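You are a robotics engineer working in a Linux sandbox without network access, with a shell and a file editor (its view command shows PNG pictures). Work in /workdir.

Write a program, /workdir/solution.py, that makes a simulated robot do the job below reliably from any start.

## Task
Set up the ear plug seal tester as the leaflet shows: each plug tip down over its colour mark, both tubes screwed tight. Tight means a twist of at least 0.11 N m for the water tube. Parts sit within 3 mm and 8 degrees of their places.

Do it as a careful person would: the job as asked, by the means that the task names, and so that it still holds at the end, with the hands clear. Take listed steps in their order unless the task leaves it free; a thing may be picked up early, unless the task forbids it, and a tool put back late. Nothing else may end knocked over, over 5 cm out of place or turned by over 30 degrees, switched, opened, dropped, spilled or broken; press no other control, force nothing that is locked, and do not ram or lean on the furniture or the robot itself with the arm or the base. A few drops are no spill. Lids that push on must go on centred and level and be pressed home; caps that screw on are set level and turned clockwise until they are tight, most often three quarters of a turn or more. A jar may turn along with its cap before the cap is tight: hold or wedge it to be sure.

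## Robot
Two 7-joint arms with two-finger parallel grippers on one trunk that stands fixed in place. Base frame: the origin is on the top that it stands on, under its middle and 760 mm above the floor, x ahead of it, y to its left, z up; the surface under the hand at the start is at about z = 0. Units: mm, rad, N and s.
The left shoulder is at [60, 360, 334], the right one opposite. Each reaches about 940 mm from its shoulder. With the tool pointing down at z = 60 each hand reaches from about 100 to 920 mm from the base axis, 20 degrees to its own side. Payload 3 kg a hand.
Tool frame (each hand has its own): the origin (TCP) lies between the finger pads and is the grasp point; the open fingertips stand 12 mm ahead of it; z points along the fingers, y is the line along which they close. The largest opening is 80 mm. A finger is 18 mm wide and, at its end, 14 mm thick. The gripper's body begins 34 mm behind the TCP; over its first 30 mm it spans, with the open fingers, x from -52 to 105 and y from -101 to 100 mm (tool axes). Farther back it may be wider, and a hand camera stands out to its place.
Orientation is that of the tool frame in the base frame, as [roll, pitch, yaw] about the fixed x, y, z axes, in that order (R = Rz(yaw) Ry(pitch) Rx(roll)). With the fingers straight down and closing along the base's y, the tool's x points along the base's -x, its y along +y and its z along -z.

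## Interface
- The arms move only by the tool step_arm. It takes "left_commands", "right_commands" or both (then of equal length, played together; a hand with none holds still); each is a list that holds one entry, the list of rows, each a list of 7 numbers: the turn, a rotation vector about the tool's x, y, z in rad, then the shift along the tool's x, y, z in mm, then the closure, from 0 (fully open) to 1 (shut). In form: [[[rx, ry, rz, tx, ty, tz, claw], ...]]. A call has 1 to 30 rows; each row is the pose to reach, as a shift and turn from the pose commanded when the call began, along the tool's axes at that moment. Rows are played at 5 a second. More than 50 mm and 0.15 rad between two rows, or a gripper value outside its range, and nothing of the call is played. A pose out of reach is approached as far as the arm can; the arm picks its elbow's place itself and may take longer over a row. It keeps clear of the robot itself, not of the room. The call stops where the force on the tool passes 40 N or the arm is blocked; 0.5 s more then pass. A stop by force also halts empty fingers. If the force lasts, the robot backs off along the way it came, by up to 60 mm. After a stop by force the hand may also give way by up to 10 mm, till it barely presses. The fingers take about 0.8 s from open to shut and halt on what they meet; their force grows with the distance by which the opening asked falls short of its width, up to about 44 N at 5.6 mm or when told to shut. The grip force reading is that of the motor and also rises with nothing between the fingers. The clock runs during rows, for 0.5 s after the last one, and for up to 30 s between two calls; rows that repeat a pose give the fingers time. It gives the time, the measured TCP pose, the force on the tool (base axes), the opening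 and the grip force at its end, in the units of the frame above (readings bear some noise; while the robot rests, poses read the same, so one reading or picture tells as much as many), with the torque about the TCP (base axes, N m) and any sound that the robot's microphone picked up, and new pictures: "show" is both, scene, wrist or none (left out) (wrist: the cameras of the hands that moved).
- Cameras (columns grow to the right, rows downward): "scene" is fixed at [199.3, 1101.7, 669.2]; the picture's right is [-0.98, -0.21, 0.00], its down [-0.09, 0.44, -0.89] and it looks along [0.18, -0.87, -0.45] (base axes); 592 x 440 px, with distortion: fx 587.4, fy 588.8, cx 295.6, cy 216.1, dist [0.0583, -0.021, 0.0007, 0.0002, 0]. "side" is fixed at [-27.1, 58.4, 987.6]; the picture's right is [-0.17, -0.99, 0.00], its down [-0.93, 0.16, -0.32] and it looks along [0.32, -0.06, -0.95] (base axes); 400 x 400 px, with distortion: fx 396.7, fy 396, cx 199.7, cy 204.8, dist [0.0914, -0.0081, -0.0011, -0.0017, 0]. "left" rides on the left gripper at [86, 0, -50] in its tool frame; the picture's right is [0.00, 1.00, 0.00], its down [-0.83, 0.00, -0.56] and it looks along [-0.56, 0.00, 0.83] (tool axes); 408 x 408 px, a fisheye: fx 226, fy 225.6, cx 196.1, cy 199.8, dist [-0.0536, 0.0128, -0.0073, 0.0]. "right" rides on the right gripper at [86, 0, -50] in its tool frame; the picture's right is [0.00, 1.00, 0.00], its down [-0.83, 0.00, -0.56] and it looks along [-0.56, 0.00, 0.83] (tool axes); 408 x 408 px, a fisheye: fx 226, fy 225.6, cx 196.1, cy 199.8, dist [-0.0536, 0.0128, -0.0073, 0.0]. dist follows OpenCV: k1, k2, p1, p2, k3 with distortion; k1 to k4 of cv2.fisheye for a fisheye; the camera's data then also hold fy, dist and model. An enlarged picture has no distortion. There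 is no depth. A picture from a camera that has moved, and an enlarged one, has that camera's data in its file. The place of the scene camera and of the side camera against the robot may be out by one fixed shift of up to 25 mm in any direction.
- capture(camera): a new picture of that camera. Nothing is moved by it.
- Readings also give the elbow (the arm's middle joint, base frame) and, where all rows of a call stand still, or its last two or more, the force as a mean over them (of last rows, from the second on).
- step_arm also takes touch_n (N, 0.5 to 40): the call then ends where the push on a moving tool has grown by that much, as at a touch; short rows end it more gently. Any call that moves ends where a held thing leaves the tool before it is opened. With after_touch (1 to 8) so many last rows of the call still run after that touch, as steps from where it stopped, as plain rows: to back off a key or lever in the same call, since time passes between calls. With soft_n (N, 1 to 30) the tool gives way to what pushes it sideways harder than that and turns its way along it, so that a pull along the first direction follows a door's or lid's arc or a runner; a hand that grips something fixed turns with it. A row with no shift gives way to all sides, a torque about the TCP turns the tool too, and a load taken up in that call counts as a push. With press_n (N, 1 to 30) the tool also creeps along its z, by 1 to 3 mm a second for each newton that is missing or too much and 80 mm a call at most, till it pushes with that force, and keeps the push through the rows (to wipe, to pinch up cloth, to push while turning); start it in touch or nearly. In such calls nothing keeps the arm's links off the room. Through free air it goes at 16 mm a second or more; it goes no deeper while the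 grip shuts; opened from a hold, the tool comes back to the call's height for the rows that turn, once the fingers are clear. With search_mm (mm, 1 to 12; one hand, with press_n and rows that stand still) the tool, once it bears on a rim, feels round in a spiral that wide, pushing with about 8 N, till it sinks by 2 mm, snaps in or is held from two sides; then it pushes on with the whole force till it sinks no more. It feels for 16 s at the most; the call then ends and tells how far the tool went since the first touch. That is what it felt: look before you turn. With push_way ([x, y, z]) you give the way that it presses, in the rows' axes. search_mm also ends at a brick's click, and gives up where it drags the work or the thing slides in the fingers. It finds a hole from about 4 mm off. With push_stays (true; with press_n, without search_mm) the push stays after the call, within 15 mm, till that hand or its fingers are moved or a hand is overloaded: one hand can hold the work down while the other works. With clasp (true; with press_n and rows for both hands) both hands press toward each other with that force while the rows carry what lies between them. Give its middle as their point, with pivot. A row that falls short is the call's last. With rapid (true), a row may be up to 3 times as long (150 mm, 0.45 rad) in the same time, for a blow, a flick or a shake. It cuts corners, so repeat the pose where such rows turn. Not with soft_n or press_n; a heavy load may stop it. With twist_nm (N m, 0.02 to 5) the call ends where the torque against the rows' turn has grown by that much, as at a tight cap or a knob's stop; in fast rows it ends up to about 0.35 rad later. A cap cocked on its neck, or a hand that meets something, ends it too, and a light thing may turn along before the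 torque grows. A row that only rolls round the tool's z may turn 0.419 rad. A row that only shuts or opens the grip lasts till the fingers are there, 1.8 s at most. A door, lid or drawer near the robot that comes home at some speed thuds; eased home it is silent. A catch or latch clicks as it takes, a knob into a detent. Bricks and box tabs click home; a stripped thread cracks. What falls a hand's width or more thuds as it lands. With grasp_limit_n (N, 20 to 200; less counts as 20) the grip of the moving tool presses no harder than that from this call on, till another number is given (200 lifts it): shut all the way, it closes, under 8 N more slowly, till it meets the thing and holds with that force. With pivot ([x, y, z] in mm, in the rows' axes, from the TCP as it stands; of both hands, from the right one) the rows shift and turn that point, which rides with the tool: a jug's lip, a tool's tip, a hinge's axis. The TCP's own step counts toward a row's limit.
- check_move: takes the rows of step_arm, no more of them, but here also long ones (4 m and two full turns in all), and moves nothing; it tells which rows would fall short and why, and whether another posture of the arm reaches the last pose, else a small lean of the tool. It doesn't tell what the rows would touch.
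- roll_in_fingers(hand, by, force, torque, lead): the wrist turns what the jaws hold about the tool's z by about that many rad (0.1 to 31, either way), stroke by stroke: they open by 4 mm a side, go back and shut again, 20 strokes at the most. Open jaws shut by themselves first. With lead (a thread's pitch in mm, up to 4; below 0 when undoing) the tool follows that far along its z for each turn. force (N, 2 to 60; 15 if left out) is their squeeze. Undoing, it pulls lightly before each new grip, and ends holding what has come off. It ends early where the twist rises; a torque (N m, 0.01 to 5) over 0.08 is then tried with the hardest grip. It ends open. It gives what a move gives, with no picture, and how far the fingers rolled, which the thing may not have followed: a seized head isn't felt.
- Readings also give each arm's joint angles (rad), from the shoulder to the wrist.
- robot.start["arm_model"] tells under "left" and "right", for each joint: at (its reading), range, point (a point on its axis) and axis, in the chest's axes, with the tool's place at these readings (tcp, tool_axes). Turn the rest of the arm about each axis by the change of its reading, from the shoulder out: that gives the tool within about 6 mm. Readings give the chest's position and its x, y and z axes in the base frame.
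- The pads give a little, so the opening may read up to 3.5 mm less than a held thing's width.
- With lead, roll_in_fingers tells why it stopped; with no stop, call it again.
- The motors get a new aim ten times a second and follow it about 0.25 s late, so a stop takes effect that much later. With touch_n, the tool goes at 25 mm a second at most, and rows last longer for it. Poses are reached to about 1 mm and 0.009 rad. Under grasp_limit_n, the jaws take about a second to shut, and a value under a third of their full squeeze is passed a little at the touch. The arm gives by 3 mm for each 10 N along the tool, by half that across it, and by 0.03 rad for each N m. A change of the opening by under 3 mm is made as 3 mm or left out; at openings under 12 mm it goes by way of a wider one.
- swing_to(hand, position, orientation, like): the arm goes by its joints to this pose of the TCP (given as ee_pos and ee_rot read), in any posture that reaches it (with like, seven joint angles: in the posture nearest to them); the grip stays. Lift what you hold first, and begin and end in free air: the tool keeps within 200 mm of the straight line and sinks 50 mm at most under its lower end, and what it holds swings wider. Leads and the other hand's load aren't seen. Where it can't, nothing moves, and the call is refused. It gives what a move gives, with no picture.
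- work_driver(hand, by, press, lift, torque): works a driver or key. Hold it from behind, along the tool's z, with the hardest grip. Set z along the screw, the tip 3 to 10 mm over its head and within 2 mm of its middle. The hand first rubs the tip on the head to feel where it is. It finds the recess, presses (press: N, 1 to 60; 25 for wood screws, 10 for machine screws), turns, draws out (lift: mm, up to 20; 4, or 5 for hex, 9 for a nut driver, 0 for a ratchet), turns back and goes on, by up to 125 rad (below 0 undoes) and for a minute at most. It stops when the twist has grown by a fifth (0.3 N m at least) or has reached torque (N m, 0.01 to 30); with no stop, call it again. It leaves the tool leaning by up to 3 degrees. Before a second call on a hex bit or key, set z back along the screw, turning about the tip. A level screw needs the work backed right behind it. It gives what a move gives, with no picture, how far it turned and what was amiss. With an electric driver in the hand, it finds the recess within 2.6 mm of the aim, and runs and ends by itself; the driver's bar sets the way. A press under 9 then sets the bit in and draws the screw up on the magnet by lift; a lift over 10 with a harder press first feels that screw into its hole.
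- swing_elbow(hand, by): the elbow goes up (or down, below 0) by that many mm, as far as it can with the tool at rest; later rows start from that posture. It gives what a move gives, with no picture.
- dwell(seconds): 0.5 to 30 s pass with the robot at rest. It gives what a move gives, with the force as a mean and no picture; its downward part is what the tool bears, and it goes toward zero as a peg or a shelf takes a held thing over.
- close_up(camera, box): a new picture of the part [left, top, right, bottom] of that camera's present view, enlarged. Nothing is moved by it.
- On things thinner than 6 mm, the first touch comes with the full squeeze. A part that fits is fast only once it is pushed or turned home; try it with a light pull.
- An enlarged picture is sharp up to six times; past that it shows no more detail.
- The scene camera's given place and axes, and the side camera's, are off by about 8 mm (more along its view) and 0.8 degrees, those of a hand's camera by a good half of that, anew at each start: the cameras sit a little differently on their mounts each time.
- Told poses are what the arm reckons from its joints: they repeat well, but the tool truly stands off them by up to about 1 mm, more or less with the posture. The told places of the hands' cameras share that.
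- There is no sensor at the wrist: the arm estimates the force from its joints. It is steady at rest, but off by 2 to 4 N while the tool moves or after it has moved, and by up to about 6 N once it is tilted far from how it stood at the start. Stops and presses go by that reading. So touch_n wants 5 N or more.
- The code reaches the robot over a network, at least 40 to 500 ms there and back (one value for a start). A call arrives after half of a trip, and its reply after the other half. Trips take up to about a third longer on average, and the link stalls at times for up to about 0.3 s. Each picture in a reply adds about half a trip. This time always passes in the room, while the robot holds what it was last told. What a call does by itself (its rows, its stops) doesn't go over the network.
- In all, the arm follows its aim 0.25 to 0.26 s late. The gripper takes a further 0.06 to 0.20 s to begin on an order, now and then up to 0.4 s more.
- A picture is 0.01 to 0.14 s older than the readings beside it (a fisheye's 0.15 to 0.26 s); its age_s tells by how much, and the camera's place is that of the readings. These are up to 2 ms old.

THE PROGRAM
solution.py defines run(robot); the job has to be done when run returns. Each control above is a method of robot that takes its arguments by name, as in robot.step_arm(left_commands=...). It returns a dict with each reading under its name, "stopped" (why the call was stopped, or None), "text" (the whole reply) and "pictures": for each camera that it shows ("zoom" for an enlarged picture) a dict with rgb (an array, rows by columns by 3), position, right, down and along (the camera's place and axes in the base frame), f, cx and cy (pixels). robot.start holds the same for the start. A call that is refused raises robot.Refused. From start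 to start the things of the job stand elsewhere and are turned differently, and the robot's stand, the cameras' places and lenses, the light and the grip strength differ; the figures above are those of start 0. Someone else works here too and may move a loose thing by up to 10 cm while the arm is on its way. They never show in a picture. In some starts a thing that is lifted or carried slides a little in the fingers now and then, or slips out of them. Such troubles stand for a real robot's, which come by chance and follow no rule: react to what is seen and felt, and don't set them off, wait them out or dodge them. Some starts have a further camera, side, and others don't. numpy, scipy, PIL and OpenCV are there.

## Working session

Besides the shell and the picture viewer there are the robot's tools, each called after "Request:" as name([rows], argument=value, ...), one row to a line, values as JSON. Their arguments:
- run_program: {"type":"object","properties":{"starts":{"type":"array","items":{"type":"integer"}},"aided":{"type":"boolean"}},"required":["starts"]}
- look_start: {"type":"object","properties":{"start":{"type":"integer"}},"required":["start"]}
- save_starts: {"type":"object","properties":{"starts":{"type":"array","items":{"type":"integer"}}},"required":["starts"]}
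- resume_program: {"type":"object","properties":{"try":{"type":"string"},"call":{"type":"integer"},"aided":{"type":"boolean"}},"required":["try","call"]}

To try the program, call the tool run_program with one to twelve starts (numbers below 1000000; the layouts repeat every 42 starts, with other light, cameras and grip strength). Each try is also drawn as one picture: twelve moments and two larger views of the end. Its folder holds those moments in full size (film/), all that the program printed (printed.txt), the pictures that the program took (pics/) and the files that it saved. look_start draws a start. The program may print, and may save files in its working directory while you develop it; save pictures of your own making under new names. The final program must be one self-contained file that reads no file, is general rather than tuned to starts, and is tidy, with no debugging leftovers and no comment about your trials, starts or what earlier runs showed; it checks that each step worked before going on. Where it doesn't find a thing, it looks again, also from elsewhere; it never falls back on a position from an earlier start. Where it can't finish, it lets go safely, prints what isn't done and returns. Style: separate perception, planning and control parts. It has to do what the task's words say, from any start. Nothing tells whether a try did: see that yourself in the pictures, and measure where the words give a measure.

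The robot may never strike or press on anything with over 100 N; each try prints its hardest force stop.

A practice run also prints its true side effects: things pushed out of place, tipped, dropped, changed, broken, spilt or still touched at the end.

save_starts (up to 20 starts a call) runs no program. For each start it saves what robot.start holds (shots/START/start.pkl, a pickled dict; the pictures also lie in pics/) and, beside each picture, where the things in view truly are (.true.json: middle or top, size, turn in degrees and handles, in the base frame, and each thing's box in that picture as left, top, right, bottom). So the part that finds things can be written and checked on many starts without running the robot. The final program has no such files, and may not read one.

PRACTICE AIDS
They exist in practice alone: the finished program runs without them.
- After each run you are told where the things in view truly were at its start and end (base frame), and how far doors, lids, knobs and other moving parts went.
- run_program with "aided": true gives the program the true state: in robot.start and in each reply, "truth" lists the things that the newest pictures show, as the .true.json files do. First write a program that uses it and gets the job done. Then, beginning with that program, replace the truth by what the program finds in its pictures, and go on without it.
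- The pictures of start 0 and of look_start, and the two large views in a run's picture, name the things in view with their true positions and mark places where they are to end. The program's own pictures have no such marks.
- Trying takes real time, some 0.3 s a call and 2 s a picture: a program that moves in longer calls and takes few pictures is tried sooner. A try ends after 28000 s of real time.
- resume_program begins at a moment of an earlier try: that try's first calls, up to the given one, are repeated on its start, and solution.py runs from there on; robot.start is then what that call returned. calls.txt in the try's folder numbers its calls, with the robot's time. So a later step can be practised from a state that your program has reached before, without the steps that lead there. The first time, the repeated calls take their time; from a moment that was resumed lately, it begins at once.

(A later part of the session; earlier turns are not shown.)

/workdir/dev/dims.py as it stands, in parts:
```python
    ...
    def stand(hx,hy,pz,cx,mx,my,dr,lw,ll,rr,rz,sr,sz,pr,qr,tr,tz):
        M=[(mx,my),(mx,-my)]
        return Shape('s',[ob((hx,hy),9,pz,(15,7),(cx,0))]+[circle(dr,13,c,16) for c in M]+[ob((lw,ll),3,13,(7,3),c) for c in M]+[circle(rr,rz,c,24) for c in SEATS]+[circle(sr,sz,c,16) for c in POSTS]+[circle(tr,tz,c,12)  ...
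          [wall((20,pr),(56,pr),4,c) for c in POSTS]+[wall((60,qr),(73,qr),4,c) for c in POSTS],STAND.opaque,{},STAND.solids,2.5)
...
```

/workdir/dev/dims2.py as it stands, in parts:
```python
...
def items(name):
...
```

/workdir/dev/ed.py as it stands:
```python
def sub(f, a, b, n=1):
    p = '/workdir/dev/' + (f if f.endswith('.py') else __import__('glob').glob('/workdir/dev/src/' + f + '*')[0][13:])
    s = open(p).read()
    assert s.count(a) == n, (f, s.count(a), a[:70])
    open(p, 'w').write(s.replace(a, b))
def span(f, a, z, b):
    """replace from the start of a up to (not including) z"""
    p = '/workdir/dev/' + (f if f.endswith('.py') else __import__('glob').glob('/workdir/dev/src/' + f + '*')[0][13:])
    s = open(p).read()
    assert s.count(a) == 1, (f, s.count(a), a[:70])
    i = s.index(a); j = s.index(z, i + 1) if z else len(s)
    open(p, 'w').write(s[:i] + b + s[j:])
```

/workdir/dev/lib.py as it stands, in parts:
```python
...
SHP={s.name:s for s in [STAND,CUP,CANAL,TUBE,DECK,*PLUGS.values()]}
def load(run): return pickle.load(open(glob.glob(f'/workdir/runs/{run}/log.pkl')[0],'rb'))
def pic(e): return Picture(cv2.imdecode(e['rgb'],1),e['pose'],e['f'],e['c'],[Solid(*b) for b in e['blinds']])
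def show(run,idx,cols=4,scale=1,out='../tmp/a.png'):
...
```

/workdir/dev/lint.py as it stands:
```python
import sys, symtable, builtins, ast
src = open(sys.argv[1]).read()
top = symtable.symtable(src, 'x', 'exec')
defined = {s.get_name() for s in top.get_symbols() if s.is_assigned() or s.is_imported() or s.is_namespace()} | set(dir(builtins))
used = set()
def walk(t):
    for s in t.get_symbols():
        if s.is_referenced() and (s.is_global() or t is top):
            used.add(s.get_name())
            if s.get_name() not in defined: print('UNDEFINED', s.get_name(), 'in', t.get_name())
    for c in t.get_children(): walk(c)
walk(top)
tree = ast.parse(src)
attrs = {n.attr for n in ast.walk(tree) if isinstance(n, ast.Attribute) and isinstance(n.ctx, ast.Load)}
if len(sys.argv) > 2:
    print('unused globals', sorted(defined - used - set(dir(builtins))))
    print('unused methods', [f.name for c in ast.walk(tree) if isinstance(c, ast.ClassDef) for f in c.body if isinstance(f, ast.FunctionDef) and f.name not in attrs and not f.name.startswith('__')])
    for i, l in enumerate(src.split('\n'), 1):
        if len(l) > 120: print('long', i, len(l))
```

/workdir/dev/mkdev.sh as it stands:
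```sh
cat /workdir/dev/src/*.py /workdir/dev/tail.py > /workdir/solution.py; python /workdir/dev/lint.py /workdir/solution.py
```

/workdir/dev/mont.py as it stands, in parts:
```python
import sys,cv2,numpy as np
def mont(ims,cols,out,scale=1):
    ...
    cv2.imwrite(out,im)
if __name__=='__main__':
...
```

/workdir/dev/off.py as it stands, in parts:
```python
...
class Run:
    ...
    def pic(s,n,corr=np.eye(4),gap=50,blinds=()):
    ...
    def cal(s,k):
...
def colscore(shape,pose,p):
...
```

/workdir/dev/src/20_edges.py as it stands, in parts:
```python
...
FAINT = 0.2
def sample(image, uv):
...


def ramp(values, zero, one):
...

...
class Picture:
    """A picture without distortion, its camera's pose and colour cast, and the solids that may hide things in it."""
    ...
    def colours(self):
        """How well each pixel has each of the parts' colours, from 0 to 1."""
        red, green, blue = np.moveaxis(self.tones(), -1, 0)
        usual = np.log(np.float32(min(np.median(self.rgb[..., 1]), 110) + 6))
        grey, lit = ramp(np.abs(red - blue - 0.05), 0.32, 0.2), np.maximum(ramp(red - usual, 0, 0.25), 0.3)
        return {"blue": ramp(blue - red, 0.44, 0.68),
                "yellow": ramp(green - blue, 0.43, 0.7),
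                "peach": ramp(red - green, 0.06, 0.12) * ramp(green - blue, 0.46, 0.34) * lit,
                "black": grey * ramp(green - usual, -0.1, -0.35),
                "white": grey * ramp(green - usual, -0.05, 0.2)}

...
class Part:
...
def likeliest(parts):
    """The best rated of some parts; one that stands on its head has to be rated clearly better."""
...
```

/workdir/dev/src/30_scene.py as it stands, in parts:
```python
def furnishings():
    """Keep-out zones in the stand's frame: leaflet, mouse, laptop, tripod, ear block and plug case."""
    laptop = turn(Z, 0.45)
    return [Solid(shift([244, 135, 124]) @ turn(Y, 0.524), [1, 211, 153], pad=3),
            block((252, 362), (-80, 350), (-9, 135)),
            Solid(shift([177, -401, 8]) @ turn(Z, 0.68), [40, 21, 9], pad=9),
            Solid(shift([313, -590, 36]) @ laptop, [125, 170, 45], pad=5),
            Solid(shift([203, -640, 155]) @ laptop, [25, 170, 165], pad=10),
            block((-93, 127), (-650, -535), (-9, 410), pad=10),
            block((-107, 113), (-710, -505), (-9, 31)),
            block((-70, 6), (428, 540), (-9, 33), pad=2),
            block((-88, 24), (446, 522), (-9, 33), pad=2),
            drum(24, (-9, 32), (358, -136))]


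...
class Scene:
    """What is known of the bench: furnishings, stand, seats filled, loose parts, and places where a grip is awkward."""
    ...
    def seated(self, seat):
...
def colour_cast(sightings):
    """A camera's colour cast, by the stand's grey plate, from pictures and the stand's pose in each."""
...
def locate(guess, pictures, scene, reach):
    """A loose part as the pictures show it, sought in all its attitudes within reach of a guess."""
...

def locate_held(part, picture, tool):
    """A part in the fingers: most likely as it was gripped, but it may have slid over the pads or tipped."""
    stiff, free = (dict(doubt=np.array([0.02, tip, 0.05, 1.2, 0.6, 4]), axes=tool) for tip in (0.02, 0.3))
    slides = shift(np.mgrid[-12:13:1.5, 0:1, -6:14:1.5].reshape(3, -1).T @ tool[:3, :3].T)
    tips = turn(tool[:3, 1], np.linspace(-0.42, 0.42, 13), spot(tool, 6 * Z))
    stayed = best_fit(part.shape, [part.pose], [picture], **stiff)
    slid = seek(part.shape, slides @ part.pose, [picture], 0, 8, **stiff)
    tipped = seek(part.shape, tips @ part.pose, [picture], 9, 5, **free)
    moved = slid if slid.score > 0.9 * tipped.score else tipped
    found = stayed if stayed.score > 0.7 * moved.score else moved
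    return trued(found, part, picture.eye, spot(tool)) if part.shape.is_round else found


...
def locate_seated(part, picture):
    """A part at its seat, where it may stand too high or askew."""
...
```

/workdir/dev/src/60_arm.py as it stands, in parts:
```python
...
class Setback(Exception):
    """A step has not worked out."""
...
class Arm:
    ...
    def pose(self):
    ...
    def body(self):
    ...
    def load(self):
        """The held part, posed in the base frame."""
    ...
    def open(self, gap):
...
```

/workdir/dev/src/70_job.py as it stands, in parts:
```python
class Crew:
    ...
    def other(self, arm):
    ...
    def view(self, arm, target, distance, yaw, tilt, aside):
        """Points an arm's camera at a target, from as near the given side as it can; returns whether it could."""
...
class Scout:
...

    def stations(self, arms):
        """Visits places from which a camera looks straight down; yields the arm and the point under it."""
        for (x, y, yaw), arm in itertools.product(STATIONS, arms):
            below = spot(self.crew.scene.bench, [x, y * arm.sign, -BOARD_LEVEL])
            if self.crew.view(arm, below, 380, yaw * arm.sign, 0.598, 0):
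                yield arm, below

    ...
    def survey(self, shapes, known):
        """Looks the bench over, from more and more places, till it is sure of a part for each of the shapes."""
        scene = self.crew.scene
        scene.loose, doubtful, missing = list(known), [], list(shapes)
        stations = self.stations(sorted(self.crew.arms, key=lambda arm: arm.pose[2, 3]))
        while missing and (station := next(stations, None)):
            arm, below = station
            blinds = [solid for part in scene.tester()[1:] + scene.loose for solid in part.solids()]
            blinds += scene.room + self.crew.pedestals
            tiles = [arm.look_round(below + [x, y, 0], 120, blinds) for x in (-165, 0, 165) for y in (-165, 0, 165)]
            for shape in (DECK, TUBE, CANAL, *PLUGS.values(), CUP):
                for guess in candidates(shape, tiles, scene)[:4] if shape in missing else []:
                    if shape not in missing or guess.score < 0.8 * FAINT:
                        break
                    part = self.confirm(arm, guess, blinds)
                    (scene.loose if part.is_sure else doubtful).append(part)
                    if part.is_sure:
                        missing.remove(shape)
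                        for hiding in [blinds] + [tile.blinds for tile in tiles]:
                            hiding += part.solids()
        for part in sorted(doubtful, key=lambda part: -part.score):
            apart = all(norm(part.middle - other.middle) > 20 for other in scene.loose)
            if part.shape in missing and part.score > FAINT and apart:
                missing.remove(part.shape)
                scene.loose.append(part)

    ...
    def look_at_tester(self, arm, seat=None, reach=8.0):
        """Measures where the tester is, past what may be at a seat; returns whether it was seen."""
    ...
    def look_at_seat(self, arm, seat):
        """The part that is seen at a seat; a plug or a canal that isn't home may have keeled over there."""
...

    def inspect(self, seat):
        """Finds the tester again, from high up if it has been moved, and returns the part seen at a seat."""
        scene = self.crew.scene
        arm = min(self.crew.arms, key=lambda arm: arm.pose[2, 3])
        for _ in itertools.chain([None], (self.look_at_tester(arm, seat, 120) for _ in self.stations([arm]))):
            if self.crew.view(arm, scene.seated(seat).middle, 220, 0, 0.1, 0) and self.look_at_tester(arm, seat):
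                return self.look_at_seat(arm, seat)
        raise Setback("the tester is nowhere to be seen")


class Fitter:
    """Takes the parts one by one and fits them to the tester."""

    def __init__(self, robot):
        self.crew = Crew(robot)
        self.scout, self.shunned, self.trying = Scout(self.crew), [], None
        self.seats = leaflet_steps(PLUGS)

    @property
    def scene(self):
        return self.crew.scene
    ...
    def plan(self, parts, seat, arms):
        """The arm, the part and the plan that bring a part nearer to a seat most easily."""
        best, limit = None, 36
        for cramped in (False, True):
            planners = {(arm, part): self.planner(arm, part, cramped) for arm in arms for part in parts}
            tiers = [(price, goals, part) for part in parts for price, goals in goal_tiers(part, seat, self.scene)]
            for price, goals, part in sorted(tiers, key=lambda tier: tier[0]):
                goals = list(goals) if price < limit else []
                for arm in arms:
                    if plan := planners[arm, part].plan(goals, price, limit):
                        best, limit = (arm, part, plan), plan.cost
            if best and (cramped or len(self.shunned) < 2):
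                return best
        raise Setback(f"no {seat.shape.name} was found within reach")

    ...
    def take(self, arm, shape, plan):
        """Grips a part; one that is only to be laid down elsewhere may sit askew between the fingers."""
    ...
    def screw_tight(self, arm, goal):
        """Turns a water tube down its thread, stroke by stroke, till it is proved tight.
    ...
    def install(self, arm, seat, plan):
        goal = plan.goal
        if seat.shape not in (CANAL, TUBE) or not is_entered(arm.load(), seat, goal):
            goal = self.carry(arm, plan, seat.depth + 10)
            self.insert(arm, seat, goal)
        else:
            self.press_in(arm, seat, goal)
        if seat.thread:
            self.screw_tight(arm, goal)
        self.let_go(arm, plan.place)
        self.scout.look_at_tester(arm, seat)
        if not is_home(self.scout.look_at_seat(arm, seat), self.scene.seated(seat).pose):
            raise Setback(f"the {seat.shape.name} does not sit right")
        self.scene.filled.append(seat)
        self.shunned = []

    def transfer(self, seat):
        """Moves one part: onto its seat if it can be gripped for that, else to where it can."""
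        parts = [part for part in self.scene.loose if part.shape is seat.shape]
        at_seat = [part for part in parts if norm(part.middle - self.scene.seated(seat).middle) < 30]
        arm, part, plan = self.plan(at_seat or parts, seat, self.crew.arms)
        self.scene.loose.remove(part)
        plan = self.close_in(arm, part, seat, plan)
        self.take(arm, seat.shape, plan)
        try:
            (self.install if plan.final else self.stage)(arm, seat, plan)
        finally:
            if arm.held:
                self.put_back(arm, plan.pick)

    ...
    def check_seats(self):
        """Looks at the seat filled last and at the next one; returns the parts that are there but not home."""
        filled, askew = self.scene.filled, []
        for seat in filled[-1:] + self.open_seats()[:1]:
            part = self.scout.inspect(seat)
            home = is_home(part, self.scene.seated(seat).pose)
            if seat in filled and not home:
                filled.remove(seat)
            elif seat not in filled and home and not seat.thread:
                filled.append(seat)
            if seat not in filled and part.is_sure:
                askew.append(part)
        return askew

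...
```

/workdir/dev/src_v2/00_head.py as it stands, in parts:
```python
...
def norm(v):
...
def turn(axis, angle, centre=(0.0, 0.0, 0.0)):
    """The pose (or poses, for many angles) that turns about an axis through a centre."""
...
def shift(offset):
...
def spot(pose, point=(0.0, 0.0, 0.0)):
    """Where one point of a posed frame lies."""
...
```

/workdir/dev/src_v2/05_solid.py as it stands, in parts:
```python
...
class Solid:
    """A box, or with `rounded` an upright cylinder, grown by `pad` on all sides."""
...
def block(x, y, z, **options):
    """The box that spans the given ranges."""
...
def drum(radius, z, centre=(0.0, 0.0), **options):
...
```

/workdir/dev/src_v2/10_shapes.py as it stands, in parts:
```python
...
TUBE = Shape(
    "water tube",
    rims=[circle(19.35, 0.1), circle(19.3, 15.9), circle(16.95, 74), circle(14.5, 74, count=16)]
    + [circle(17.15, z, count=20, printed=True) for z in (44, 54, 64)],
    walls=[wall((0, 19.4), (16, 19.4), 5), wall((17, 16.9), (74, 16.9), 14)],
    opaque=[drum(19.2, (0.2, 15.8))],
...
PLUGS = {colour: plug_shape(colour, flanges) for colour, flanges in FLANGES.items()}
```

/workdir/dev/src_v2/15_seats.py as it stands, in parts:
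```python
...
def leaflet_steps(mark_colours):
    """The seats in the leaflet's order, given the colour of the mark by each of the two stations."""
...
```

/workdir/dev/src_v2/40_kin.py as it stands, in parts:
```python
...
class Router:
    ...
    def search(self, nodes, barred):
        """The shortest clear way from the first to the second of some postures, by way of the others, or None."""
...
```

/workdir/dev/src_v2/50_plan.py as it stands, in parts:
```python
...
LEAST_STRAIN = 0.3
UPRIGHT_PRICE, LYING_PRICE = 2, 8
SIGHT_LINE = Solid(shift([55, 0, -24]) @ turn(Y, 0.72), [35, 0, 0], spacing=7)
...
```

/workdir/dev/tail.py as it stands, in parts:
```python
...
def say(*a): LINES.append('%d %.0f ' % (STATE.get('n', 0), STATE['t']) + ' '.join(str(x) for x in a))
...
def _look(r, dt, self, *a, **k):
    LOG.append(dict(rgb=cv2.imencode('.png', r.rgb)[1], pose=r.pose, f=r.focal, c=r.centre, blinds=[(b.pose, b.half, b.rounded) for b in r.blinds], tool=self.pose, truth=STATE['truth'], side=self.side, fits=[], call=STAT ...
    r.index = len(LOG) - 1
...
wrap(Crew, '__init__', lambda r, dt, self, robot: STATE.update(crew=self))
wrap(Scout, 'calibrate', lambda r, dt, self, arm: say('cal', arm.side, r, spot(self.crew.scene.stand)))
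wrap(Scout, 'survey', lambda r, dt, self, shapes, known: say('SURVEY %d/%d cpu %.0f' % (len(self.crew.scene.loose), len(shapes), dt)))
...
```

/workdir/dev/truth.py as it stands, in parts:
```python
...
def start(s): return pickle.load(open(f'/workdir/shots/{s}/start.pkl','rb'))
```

```bash
cd /workdir/dev && python3 - <<'EOF'
from ed import *
sub('20','ramp(blue - red, 0.44, 0.68)','ramp(blue - red, 0.38, 0.56)')
sub('20','ramp(red - green, 0.06, 0.12)','ramp(red - green, 0.07, 0.13)')
EOF
cat > t_o4.py <<'EOF'
from off import *
r=Run('036_start810056'); corr,stand,sight=r.cal(0); cast=colour_cast(sight); print(cast)
for n in (466,504,636,800):
    p=r.pic(n,corr); p.cast=cast; f=locate_seated(Part(TUBE,stand@shift([0,34,68])),p); print(n,f.middle,round(f.score,2),colscore(TUBE,f.pose,p))
for n in (496,498):
    p=r.pic(n,corr,80); p.cast=cast; g=Part(TUBE,shift([77,-245,18])@turn(Z,np.radians(172))@turn(Y,np.radians(92.3))@shift(-TUBE.middle))
    f=locate(g,[p],Scene(stand),12); print(n,f.middle,round(f.score,2))
D=pickle.load(open('../tmp/wb.pkl','rb')); lg=lambda v:np.log(np.asarray(v,float)+6); PC=[0,0.5,1,2,5,25,50]
import collections
T=collections.defaultdict(list); W=collections.defaultdict(list)
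for k,v in D.items():
    t=lg(v['plate']).reshape(-1,3); cast=np.median(t-t[:,1:2],0)
    for f in v['fits']:
        if f['err'] is None: continue
        p=Picture(np.full((9,9,3),f['med']),np.eye(4),1,(0,0)); p.tones=lambda:lg(f['rgb'])-cast
        (c,_),=SHP[f['name']].colours.items(); s=f['edge']*ramp(p.colours()[c].mean(),0.1,0.32)
        if f['err']<3: T[f['name'],f['tag']].append((min(f['score'],f['edge']),s))
        elif f['err']>10: W[f['name'],f['tag']].append((min(f['score'],f['edge']),s))
for k in sorted(T):
    a=np.array(T[k]); print(k,'old',np.percentile(a[:,0],PC),'new',np.percentile(a[:,1],PC))
    if W[k]: w=np.array(W[k]); print('     false old',np.sort(w[:,0])[-6:],(w[:,0]>0.2).sum(),'new',np.sort(w[:,1])[-6:],(w[:,1]>0.2).sum())
EOF
python3 t_o4.py; grep -l phone ../shots/*/pics/*.true.json | head -2; python3 - <<'EOF'
import json,glob
seen=set()
for f in sorted(glob.glob('/workdir/shots/*/pics/*.true.json')):
    j=json.load(open(f))
    for T in [v for v in j.values() if isinstance(v,list) and v and isinstance(v[0],dict)]:
      for t in T:
        if any(w in t['name'] for w in ('phone','pocket','swivel','tripod')) and t['name'] not in seen: seen.add(t['name']); print(f.split('/')[3],{k:v for k,v in t.items() if k!='box'})
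EOF
```

```text
[ 0.08  0.   -0.07]
466 [247.16  34.11 113.76] 0.55 {'blue': (0.48, array([ 92.5, 100.5, 130. ]))}
504 [247.31  33.78 113.84] 0.55 {'blue': (0.55, array([ 97., 111., 136.]))}
636 [247.26  33.81 113.73] 0.56 {'blue': (0.54, array([ 94. , 107.5, 130.5]))}
800 [247.23  33.76 113.63] 0.54 {'blue': (0.55, array([ 97., 111., 135.]))}
496 [  76.93 -244.82   18.02] 0.54
498 [  76.94 -244.57   18.03] 0.53
('black plug', 'held') old [0.39 0.39 0.39 0.4  0.41 0.45 0.5 ] new [0.39 0.39 0.39 0.4  0.41 0.45 0.5 ]
('black plug', 'loc') old [0.   0.41 0.42 0.43 0.5  0.57 0.63] new [0.   0.41 0.42 0.43 0.5  0.57 0.63]
     false old [0.45 0.46 0.47 0.47 0.49 0.52] 116 new [0.45 0.46 0.47 0.47 0.52 0.58] 113
('black plug', 'seat') old [0.5  0.51 0.52 0.54 0.58 0.66 0.69] new [0.5  0.51 0.52 0.54 0.58 0.66 0.69]
     false old [0. 0. 0. 0. 0. 0.] 0 new [0. 0. 0. 0. 0. 0.] 0
('ear canal', 'held') old [0.   0.   0.   0.12 0.42 0.51 0.56] new [0.33 0.37 0.4  0.42 0.43 0.52 0.58]
('ear canal', 'loc') old [0.   0.39 0.49 0.54 0.57 0.66 0.72] new [0.38 0.44 0.51 0.55 0.58 0.66 0.72]
     false old [0.33 0.33 0.33 0.34 0.34 0.37] 126 new [0.33 0.33 0.33 0.34 0.34 0.37] 108
('ear canal', 'seat') old [0.57 0.59 0.6  0.62 0.63 0.68 0.72] new [0.57 0.59 0.6  0.62 0.63 0.68 0.72]
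     false old [0. 0. 0. 0. 0. 0.] 0 new [0. 0. 0. 0. 0. 0.] 0
('water tube', 'held') old [0.2  0.23 0.24 0.33 0.38 0.45 0.51] new [0.23 0.24 0.28 0.34 0.39 0.46 0.51]
('water tube', 'loc') old [0.17 0.28 0.34 0.37 0.43 0.52 0.56] new [0.27 0.39 0.41 0.44 0.46 0.53 0.57]
     false old [0.33 0.33 0.34 0.34 0.39 0.41] 27 new [0.33 0.34 0.34 0.34 0.39 0.41] 28
('water tube', 'seat') old [0.3  0.3  0.33 0.43 0.47 0.52 0.56] new [0.42 0.43 0.44 0.46 0.47 0.53 0.56]
     false old [0.02 0.02 0.03 0.03 0.04 0.04] 0 new [0.03 0.03 0.04 0.04 0.05 0.05] 0
('yellow plug', 'held') old [0.35 0.36 0.37 0.37 0.39 0.43 0.46] new [0.29 0.34 0.37 0.37 0.39 0.43 0.46]
('yellow plug', 'loc') old [0.18 0.33 0.45 0.48 0.54 0.6  0.64] new [0.26 0.38 0.45 0.48 0.54 0.6  0.64]
     false old [0.52 0.53 0.53 0.54 0.55 0.59] 47 new [0.52 0.53 0.53 0.54 0.55 0.59] 47
('yellow plug', 'seat') old [0.54 0.55 0.55 0.56 0.57 0.61 0.66] new [0.54 0.55 0.55 0.56 0.57 0.61 0.66]
     false old [0. 0. 0. 0. 0. 0.] 0 new [0. 0. 0. 0. 0. 0.] 0
4 {'name': 'camera swivel arm', 'centre': [306.0, -585.0, 383.0], 'handles': [[309.0, -579.0, 386.0]], 'moves': 'turns', 'axis': [0.0, 0.0, 1.0], 'pivot': [300.0, -601.0, 371.0], 'now': -0.0, 'shut_open': [-90.0, 90.0]}
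8 {'name': 'pocket camera', 'centre': [300.0, -601.0, 334.0], 'size': [25.0, 20.0, 80.0], 'yaw': -112.0, 'tilt': 0, 'foot_top_z': [294.0, 375.0]}
```

```bash
cd /workdir/dev && python3 - <<'EOF'
from ed import *
sub('30','leaflet, mouse, laptop, tripod, ear block','leaflet, mouse, laptop, tripod, phone, ear block')
sub('30','''            block((-107, 113), (-710, -505), (-9, 31)),
''','''            block((-107, 113), (-710, -505), (-9, 31)),
            drum(80, (240, 410), (-44, -654), pad=10),
''')
sub('30','''def locate_held(''','''def is_distinct(part, other):
    """Whether two parts can be two things, and not one thing that is seen in two ways."""
    return min(norm(part.middle - other.middle), norm(spot(part.pose) - spot(other.pose))) > 20


def locate_held(''')
sub('70','''            apart = all(norm(part.middle - other.middle) > 20 for other in scene.loose)
            if part.shape in missing and part.score > FAINT and apart:
''','''            if part.shape in missing and part.score > FAINT and all(is_distinct(part, p) for p in scene.loose):
''')
sub('70','''    def stations(self, arms):''','''    def lookouts(self):
        """The arms in the order in which they are sent to look: a sound camera first, then the one that is nearer."""
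        return sorted(self.crew.arms, key=lambda arm: (arm.dazzled, arm.pose[2, 3]))

    def stations(self, arms):''')
sub('70','self.stations(sorted(self.crew.arms, key=lambda arm: arm.pose[2, 3]))','self.stations(self.lookouts())')
span('70','    def inspect(self, seat):','''

class Fitter''','''    def face_seat(self, arm, seat):
        """Brings a camera over a seat, seeking the tester from high up if it has been moved; returns if it could."""
        scene = self.crew.scene
        for _ in itertools.chain([None], (self.look_at_tester(arm, seat, 120) for _ in self.stations([arm]))):
            if self.crew.view(arm, scene.seated(seat).middle, 220, 0, 0.1, 0) and self.look_at_tester(arm, seat):
                return True
        return False

    def inspect(self, seat):
        """The part that is seen at a seat; where one hand's camera is not sure of any, the other looks as well."""
        seen = []
        for arm in self.lookouts():
            if not any(part.is_sure or arm.dazzled for part in seen) and self.face_seat(arm, seat):
                seen.append(self.look_at_seat(arm, seat))
        if not seen:
            raise Setback("the tester is nowhere to be seen")
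        return likeliest(seen)
''')
sub('50','UPRIGHT_PRICE, LYING_PRICE = 2, 8','UPRIGHT_PRICE, LYING_PRICE, DAZZLED_PRICE = 2, 8, 10')
sub('70','''        """The arm, the part and the plan that bring a part nearer to a seat most easily."""
        best, limit = None, 36
''','''        """The arm, the part and the plan that bring a part nearer to a seat most easily."""
        best, limit = None, 36
        handicap = {arm: DAZZLED_PRICE * (arm.dazzled and not all(a.dazzled for a in arms)) for arm in arms}
''')
sub('70','''                    if plan := planners[arm, part].plan(goals, price, limit):
                        best, limit = (arm, part, plan), plan.cost
''','''                    if plan := planners[arm, part].plan(goals, price, limit - handicap[arm]):
                        best, limit = (arm, part, plan), plan.cost + handicap[arm]
''')
sub('70','''        self.seats = leaflet_steps(PLUGS)
''','''        self.seats, self.proved_tight = leaflet_steps(PLUGS), None
''')
sub('70','''            self.screw_tight(arm, goal)
''','''            self.screw_tight(arm, goal)
            self.proved_tight = seat
''')
sub('70','''        self.take(arm, seat.shape, plan)
''','''        self.proved_tight = None
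        self.take(arm, seat.shape, plan)
''')
sub('70','home and not seat.thread:','home and (not seat.thread or seat is self.proved_tight):')
sub('tail.py',"side=self.side, fits=[]","side=self.side, cast=r.cast, fits=[]")
sub('tail.py',"say('cal', arm.side, r, spot(self.crew.scene.stand))","say('cal', arm.side, r, spot(self.crew.scene.stand), (100 * arm.cast).round(), arm.dazzled)")
sub('lib.py',"[Solid(*b) for b in e['blinds']])","[Solid(*b) for b in e['blinds']],e.get('cast',0))")
EOF
cat src/*.py > ../tmp/build.py; python3 lint.py ../tmp/build.py 1; python3 -c "
import random; random.seed(77); S=random.sample(range(1000,1000000),120)
for i in range(0,120,20): print(S[i:i+20])"
```

```text
unused globals ['plug_shape', 'run']
unused methods []
[838933, 266005, 342737, 207899, 253175, 203511, 863512, 986307, 121651, 307524, 500370, 585995, 642029, 250362, 153537, 583893, 662285, 694235, 525937, 3544]
[893462, 294538, 30728, 877006, 522299, 182067, 831932, 853864, 201519, 532958, 877288, 408427, 192757, 348591, 338098, 124006, 92417, 578752, 817546, 274000]
[560906, 493478, 215933, 237557, 201999, 76374, 85881, 887459, 210853, 732099, 588311, 945926, 459899, 625239, 739471, 565915, 81005, 105694, 881265, 841333]
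[742757, 776630, 223336, 780232, 345851, 892021, 93028, 100535, 605912, 484643, 868551, 84184, 962398, 820533, 823280, 565106, 112648, 286132, 467362, 658529]
[815577, 965406, 579870, 128381, 369483, 983361, 556454, 60133, 869417, 885060, 810260, 424700, 788541, 611813, 992813, 636009, 557760, 260842, 230805, 601481]
[496230, 423202, 775005, 146063, 806841, 843904, 403997, 14413, 994255, 37801, 55769, 520896, 664193, 42373, 783066, 376444, 798082, 454829, 124624, 269476]
```

Request:
save_starts(starts=[838933,266005,342737,207899,253175,203511,863512,986307,121651,307524,500370,585995,642029,250362,153537,583893,662285,694235,525937,3544])

```text
shots/838933: start.pkl, pics/000_scene.true.json, pics/000_right.true.json, pics/000_left.true.json, pics/000_side.true.json
shots/266005: start.pkl, pics/000_scene.true.json, pics/000_right.true.json, pics/000_left.true.json, pics/000_side.true.json
shots/342737: start.pkl, pics/000_scene.true.json, pics/000_right.true.json, pics/000_left.true.json, pics/000_side.true.json
shots/207899: start.pkl, pics/000_scene.true.json, pics/000_right.true.json, pics/000_left.true.json, pics/000_side.true.json
shots/253175: start.pkl, pics/000_scene.true.json, pics/000_right.true.json, pics/000_left.true.json, pics/000_side.true.json
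shots/203511: start.pkl, pics/000_scene.true.json, pics/000_right.true.json, pics/000_left.true.json, pics/000_side.true.json
shots/863512: start.pkl, pics/000_scene.true.json, pics/000_right.true.json, pics/000_left.true.json, pics/000_side.true.json
shots/986307: start.pkl, pics/000_scene.true.json, pics/000_right.true.json, pics/000_left.true.json, pics/000_side.true.json
shots/121651: start.pkl, pics/000_scene.true.json, pics/000_right.true.json, pics/000_left.true.json, pics/000_side.true.json
shots/307524: start.pkl, pics/000_scene.true.json, pics/000_right.true.json, pics/000_left.true.json, pics/000_side.true.json
shots/500370: start.pkl, pics/000_scene.true.json, pics/000_right.true.json, pics/000_left.true.json, pics/000_side.true.json
shots/585995: start.pkl, pics/000_scene.true.json, pics/000_right.true.json, pics/000_left.true.json, pics/000_side.true.json
shots/642029: start.pkl, pics/000_scene.true.json, pics/000_right.true.json, pics/000_left.true.json, pics/000_side.true.json
shots/250362: start.pkl, pics/000_scene.true.json, pics/000_right.true.json, pics/000_left.true.json, pics/000_side.true.json
shots/153537: start.pkl, pics/000_scene.true.json, pics/000_right.true.json, pics/000_left.true.json, pics/000_side.true.json
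shots/583893: start.pkl, pics/000_scene.true.json, pics/000_right.true.json, pics/000_left.true.json, pics/000_side.true.json
shots/662285: start.pkl, pics/000_scene.true.json, pics/000_right.true.json, pics/000_left.true.json, pics/000_side.true.json
shots/694235: start.pkl, pics/000_scene.true.json, pics/000_right.true.json, pics/000_left.true.json, pics/000_side.true.json
shots/525937: start.pkl, pics/000_scene.true.json, pics/000_right.true.json, pics/000_left.true.json, pics/000_side.true.json
shots/3544: start.pkl, pics/000_scene.true.json, pics/000_right.true.json, pics/000_left.true.json, pics/000_side.true.json
```

```bash
ls /workdir/shots | wc -l; ls /workdir/shots/3544 /workdir/shots/3544/pics
```

```text
62
/workdir/shots/3544:
pics
start.pkl

/workdir/shots/3544/pics:
000_left.json
000_left.png
000_left.true.json
000_right.json
000_right.png
000_right.true.json
000_scene.json
000_scene.png
000_scene.true.json
000_side.json
000_side.png
000_side.true.json
```

Request:
save_starts(starts=[893462,294538,30728,877006,522299,182067,831932,853864,201519,532958,877288,408427,192757,348591,338098,124006,92417,578752,817546,274000])

```text
shots/893462: start.pkl, pics/000_scene.true.json, pics/000_right.true.json, pics/000_left.true.json, pics/000_side.true.json
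shots/294538: start.pkl, pics/000_scene.true.json, pics/000_right.true.json, pics/000_left.true.json, pics/000_side.true.json
shots/30728: start.pkl, pics/000_scene.true.json, pics/000_right.true.json, pics/000_left.true.json, pics/000_side.true.json
shots/877006: start.pkl, pics/000_scene.true.json, pics/000_right.true.json, pics/000_left.true.json, pics/000_side.true.json
shots/522299: start.pkl, pics/000_scene.true.json, pics/000_right.true.json, pics/000_left.true.json, pics/000_side.true.json
shots/182067: start.pkl, pics/000_scene.true.json, pics/000_right.true.json, pics/000_left.true.json, pics/000_side.true.json
shots/831932: start.pkl, pics/000_scene.true.json, pics/000_right.true.json, pics/000_left.true.json, pics/000_side.true.json
shots/853864: start.pkl, pics/000_scene.true.json, pics/000_right.true.json, pics/000_left.true.json, pics/000_side.true.json
shots/201519: start.pkl, pics/000_scene.true.json, pics/000_right.true.json, pics/000_left.true.json, pics/000_side.true.json
shots/532958: start.pkl, pics/000_scene.true.json, pics/000_right.true.json, pics/000_left.true.json, pics/000_side.true.json
shots/877288: start.pkl, pics/000_scene.true.json, pics/000_right.true.json, pics/000_left.true.json, pics/000_side.true.json
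shots/408427: start.pkl, pics/000_scene.true.json, pics/000_right.true.json, pics/000_left.true.json, pics/000_side.true.json
shots/192757: start.pkl, pics/000_scene.true.json, pics/000_right.true.json, pics/000_left.true.json, pics/000_side.true.json
shots/348591: start.pkl, pics/000_scene.true.json, pics/000_right.true.json, pics/000_left.true.json, pics/000_side.true.json
shots/338098: start.pkl, pics/000_scene.true.json, pics/000_right.true.json, pics/000_left.true.json, pics/000_side.true.json
shots/124006: start.pkl, pics/000_scene.true.json, pics/000_right.true.json, pics/000_left.true.json, pics/000_side.true.json
shots/92417: start.pkl, pics/000_scene.true.json, pics/000_right.true.json, pics/000_left.true.json, pics/000_side.true.json
shots/578752: start.pkl, pics/000_scene.true.json, pics/000_right.true.json, pics/000_left.true.json, pics/000_side.true.json
shots/817546: start.pkl, pics/000_scene.true.json, pics/000_right.true.json, pics/000_left.true.json, pics/000_side.true.json
shots/274000: start.pkl, pics/000_scene.true.json, pics/000_right.true.json, pics/000_left.true.json, pics/000_side.true.json
```

Request:
save_starts(starts=[560906,493478,215933,237557,201999,76374,85881,887459,210853,732099,588311,945926,459899,625239,739471,565915,81005,105694,881265,841333])

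```text
shots/560906: start.pkl, pics/000_scene.true.json, pics/000_right.true.json, pics/000_left.true.json, pics/000_side.true.json
shots/493478: start.pkl, pics/000_scene.true.json, pics/000_right.true.json, pics/000_left.true.json, pics/000_side.true.json
shots/215933: start.pkl, pics/000_scene.true.json, pics/000_right.true.json, pics/000_left.true.json, pics/000_side.true.json
shots/237557: start.pkl, pics/000_scene.true.json, pics/000_right.true.json, pics/000_left.true.json, pics/000_side.true.json
shots/201999: start.pkl, pics/000_scene.true.json, pics/000_right.true.json, pics/000_left.true.json, pics/000_side.true.json
shots/76374: start.pkl, pics/000_scene.true.json, pics/000_right.true.json, pics/000_left.true.json, pics/000_side.true.json
shots/85881: start.pkl, pics/000_scene.true.json, pics/000_right.true.json, pics/000_left.true.json, pics/000_side.true.json
shots/887459: start.pkl, pics/000_scene.true.json, pics/000_right.true.json, pics/000_left.true.json, pics/000_side.true.json
shots/210853: start.pkl, pics/000_scene.true.json, pics/000_right.true.json, pics/000_left.true.json, pics/000_side.true.json
shots/732099: start.pkl, pics/000_scene.true.json, pics/000_right.true.json, pics/000_left.true.json, pics/000_side.true.json
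shots/588311: start.pkl, pics/000_scene.true.json, pics/000_right.true.json, pics/000_left.true.json, pics/000_side.true.json
shots/945926: start.pkl, pics/000_scene.true.json, pics/000_right.true.json, pics/000_left.true.json, pics/000_side.true.json
shots/459899: start.pkl, pics/000_scene.true.json, pics/000_right.true.json, pics/000_left.true.json, pics/000_side.true.json
shots/625239: start.pkl, pics/000_scene.true.json, pics/000_right.true.json, pics/000_left.true.json, pics/000_side.true.json
shots/739471: start.pkl, pics/000_scene.true.json, pics/000_right.true.json, pics/000_left.true.json, pics/000_side.true.json
shots/565915: start.pkl, pics/000_scene.true.json, pics/000_right.true.json, pics/000_left.true.json, pics/000_side.true.json
shots/81005: start.pkl, pics/000_scene.true.json, pics/000_right.true.json, pics/000_left.true.json, pics/000_side.true.json
shots/105694: start.pkl, pics/000_scene.true.json, pics/000_right.true.json, pics/000_left.true.json, pics/000_side.true.json
shots/881265: start.pkl, pics/000_scene.true.json, pics/000_right.true.json, pics/000_left.true.json, pics/000_side.true.json
shots/841333: start.pkl, pics/000_scene.true.json, pics/000_right.true.json, pics/000_left.true.json, pics/000_side.true.json
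```

Request:
save_starts(starts=[742757,776630,223336,780232,345851,892021,93028,100535,605912,484643,868551,84184,962398,820533,823280,565106,112648,286132,467362,658529])

```text
shots/742757: start.pkl, pics/000_scene.true.json, pics/000_right.true.json, pics/000_left.true.json, pics/000_side.true.json
shots/776630: start.pkl, pics/000_scene.true.json, pics/000_right.true.json, pics/000_left.true.json, pics/000_side.true.json
shots/223336: start.pkl, pics/000_scene.true.json, pics/000_right.true.json, pics/000_left.true.json, pics/000_side.true.json
shots/780232: start.pkl, pics/000_scene.true.json, pics/000_right.true.json, pics/000_left.true.json, pics/000_side.true.json
shots/345851: start.pkl, pics/000_scene.true.json, pics/000_right.true.json, pics/000_left.true.json, pics/000_side.true.json
shots/892021: start.pkl, pics/000_scene.true.json, pics/000_right.true.json, pics/000_left.true.json, pics/000_side.true.json
shots/93028: start.pkl, pics/000_scene.true.json, pics/000_right.true.json, pics/000_left.true.json, pics/000_side.true.json
shots/100535: start.pkl, pics/000_scene.true.json, pics/000_right.true.json, pics/000_left.true.json, pics/000_side.true.json
shots/605912: start.pkl, pics/000_scene.true.json, pics/000_right.true.json, pics/000_left.true.json, pics/000_side.true.json
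shots/484643: start.pkl, pics/000_scene.true.json, pics/000_right.true.json, pics/000_left.true.json, pics/000_side.true.json
shots/868551: start.pkl, pics/000_scene.true.json, pics/000_right.true.json, pics/000_left.true.json, pics/000_side.true.json
shots/84184: start.pkl, pics/000_scene.true.json, pics/000_right.true.json, pics/000_left.true.json, pics/000_side.true.json
shots/962398: start.pkl, pics/000_scene.true.json, pics/000_right.true.json, pics/000_left.true.json, pics/000_side.true.json
shots/820533: start.pkl, pics/000_scene.true.json, pics/000_right.true.json, pics/000_left.true.json, pics/000_side.true.json
shots/823280: start.pkl, pics/000_scene.true.json, pics/000_right.true.json, pics/000_left.true.json, pics/000_side.true.json
shots/565106: start.pkl, pics/000_scene.true.json, pics/000_right.true.json, pics/000_left.true.json, pics/000_side.true.json
shots/112648: start.pkl, pics/000_scene.true.json, pics/000_right.true.json, pics/000_left.true.json, pics/000_side.true.json
shots/286132: start.pkl, pics/000_scene.true.json, pics/000_right.true.json, pics/000_left.true.json, pics/000_side.true.json
shots/467362: start.pkl, pics/000_scene.true.json, pics/000_right.true.json, pics/000_left.true.json, pics/000_side.true.json
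shots/658529: start.pkl, pics/000_scene.true.json, pics/000_right.true.json, pics/000_left.true.json, pics/000_side.true.json
```

```bash
cd /workdir/dev && cat > screen.py <<'EOF'
import glob,cv2,numpy as np,re
from mont import mont
np.set_printoptions(precision=2,suppress=True)
D={}; ran={re.search(r'start(\d+)',f).group(1) for f in glob.glob('../runs/0[23]*_start*')}
for f in glob.glob('../shots/*/pics/000_left.png')+glob.glob('../runs/036*/pics/000_left.png'):
    s=re.search(r'(?:shots/|start)(\d+)',f).group(1)
    for side in ('left','right'):
        i=cv2.imread(f.replace('left',side)); a=i.astype(np.float32); body=a[385:400,165:235]
        l=np.log(np.median(body.reshape(-1,3),0)+6); g=a[70:330,70:330,1]
        grain=np.median(np.abs(g-cv2.medianBlur(g,3))+np.abs(g-cv2.GaussianBlur(g,(0,0),1)))/np.sqrt(np.median(g))
        gr=lambda s:np.percentile(np.hypot(*np.gradient(cv2.GaussianBlur(g,(0,0),s))),99.7)
        D[s,side[0]]=(np.array([np.exp(l[1]),l[0]-l[2],l[1]-(l[0]+l[2])/2,grain,gr(0.3)/gr(2)]),i)
K=list(D); A=np.array([D[k][0] for k in K])
for sd in 'lr':
    m=np.array([k[1]==sd for k in K]); A[m]=(A[m]-np.median(A[m],0))/A[m].std(0)
ims=[]
for j,n in enumerate(('level','b-r','green','grain','sharp')):
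    o=np.argsort(A[:,j]); print(n,'low',[(*K[k],round(float(A[k,j]),1)) for k in o[:4]],'high',[(*K[k],round(float(A[k,j]),1)) for k in o[-4:]])
    for k in (list(o[:2])+list(o[-2:]) if j<3 else o[-3:] if j==3 else o[:3]):
        i=D[K[k]][1].copy(); cv2.putText(i,f'{K[k][0]}{K[k][1]} {n}',(3,26),0,1,(0,0,255),2); ims.append(i)
mont(ims,6,'../tmp/a.png',0.55)
EOF
python3 screen.py
```

```text
level low [('345851', 'l', -3.0), ('266005', 'r', -2.9), ('294538', 'l', -2.6), ('742757', 'l', -2.2)] high [('30728', 'r', 2.4), ('838933', 'l', 2.5), ('564509', 'r', 2.6), ('564509', 'l', 3.4)]
b-r low [('742757', 'r', -3.4), ('662285', 'r', -3.2), ('810056', 'l', -3.2), ('817546', 'l', -3.0)] high [('307524', 'l', 2.1), ('215933', 'l', 2.1), ('348591', 'r', 2.3), ('532958', 'r', 2.3)]
green low [('742757', 'r', -3.0), ('500370', 'r', -2.2), ('737429', 'r', -2.2), ('310027', 'l', -2.2)] high [('893462', 'l', 2.6), ('345851', 'l', 2.7), ('86008', 'r', 3.4), ('294538', 'l', 5.8)]
grain low [('662285', 'r', -2.3), ('500370', 'r', -2.2), ('810056', 'r', -2.2), ('564509', 'l', -1.9)] high [('307524', 'l', 2.3), ('522299', 'r', 2.5), ('739156', 'l', 2.5), ('578752', 'l', 3.4)]
sharp low [('467362', 'l', -1.9), ('578752', 'r', -1.9), ('338098', 'l', -1.8), ('583893', 'l', -1.8)] high [('467362', 'r', 2.4), ('841333', 'r', 2.4), ('881265', 'r', 2.6), ('237557', 'r', 2.8)]
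```

View /workdir/tmp/a.png

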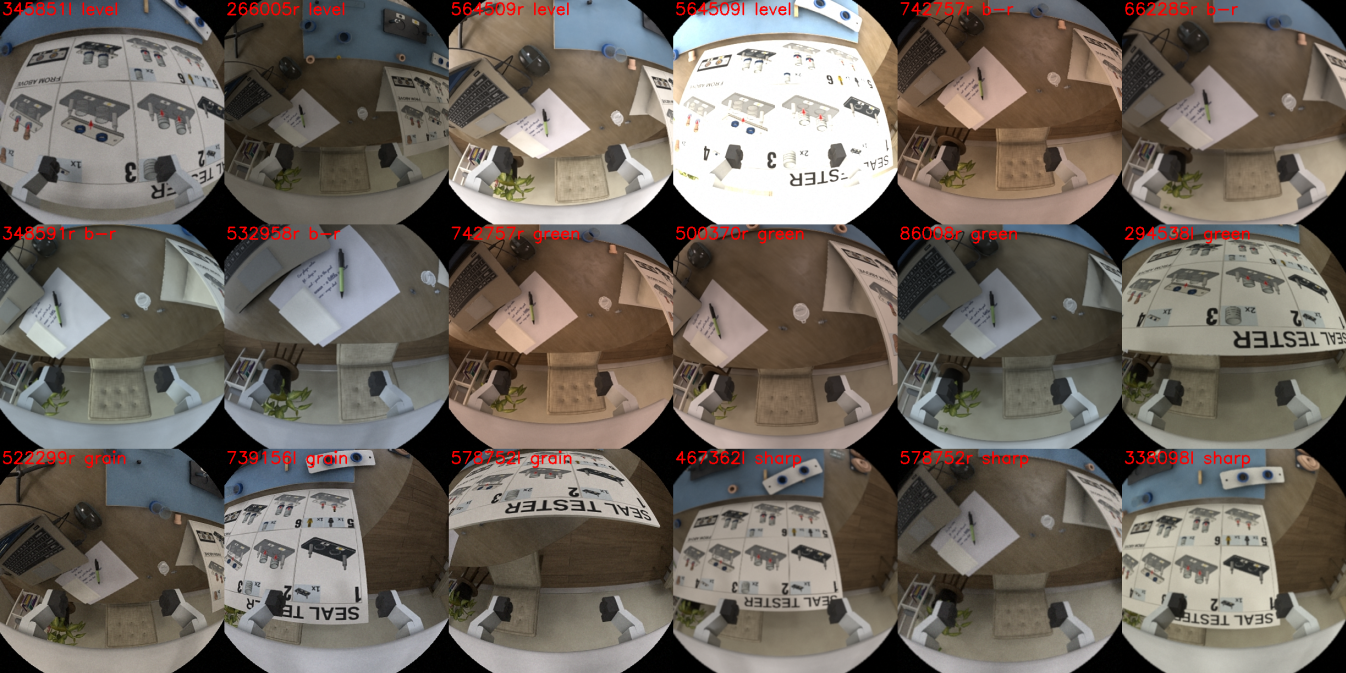

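```bash
cd /workdir/dev && sh mkdev.sh && cat lg.py
```

```text
import sys,re,glob
run=sys.argv[1]; a=int(sys.argv[2]) if len(sys.argv)>2 else 0; b=int(sys.argv[3]) if len(sys.argv)>3 else 10**9; pat=sys.argv[4] if len(sys.argv)>4 else ''
for f in sorted(glob.glob(f'/workdir/runs/{run}/log.txt')):
    L=open(f).read().split('\n'); out=[]
    for l in L:
        if ' SURVEY ' in l and pat!='all':
            while out and ' loc ' in out[-1]: out.pop()
        out.append(l)
    print('==',f.split('/')[-2])
    for l in out:
        m=re.match(r'\d+',l)
        if m and not a<=int(m.group())<=b: continue
        if pat and pat!='all' and not re.search(pat,l): continue
        l=re.sub(r"[',{}]",'',l); l=re.sub(r' +',' ',l).replace('[ ','[').replace(' ]',']').replace(' []','').replace('step_ ','').replace('stopped in ','').replace('the torque grew by the amount asked','TWIST').replace('grasp_limit_n','grip').replace('water ','').replace('drip ','').replace('ear canal','canal')
        if l: print(l[:200])
```

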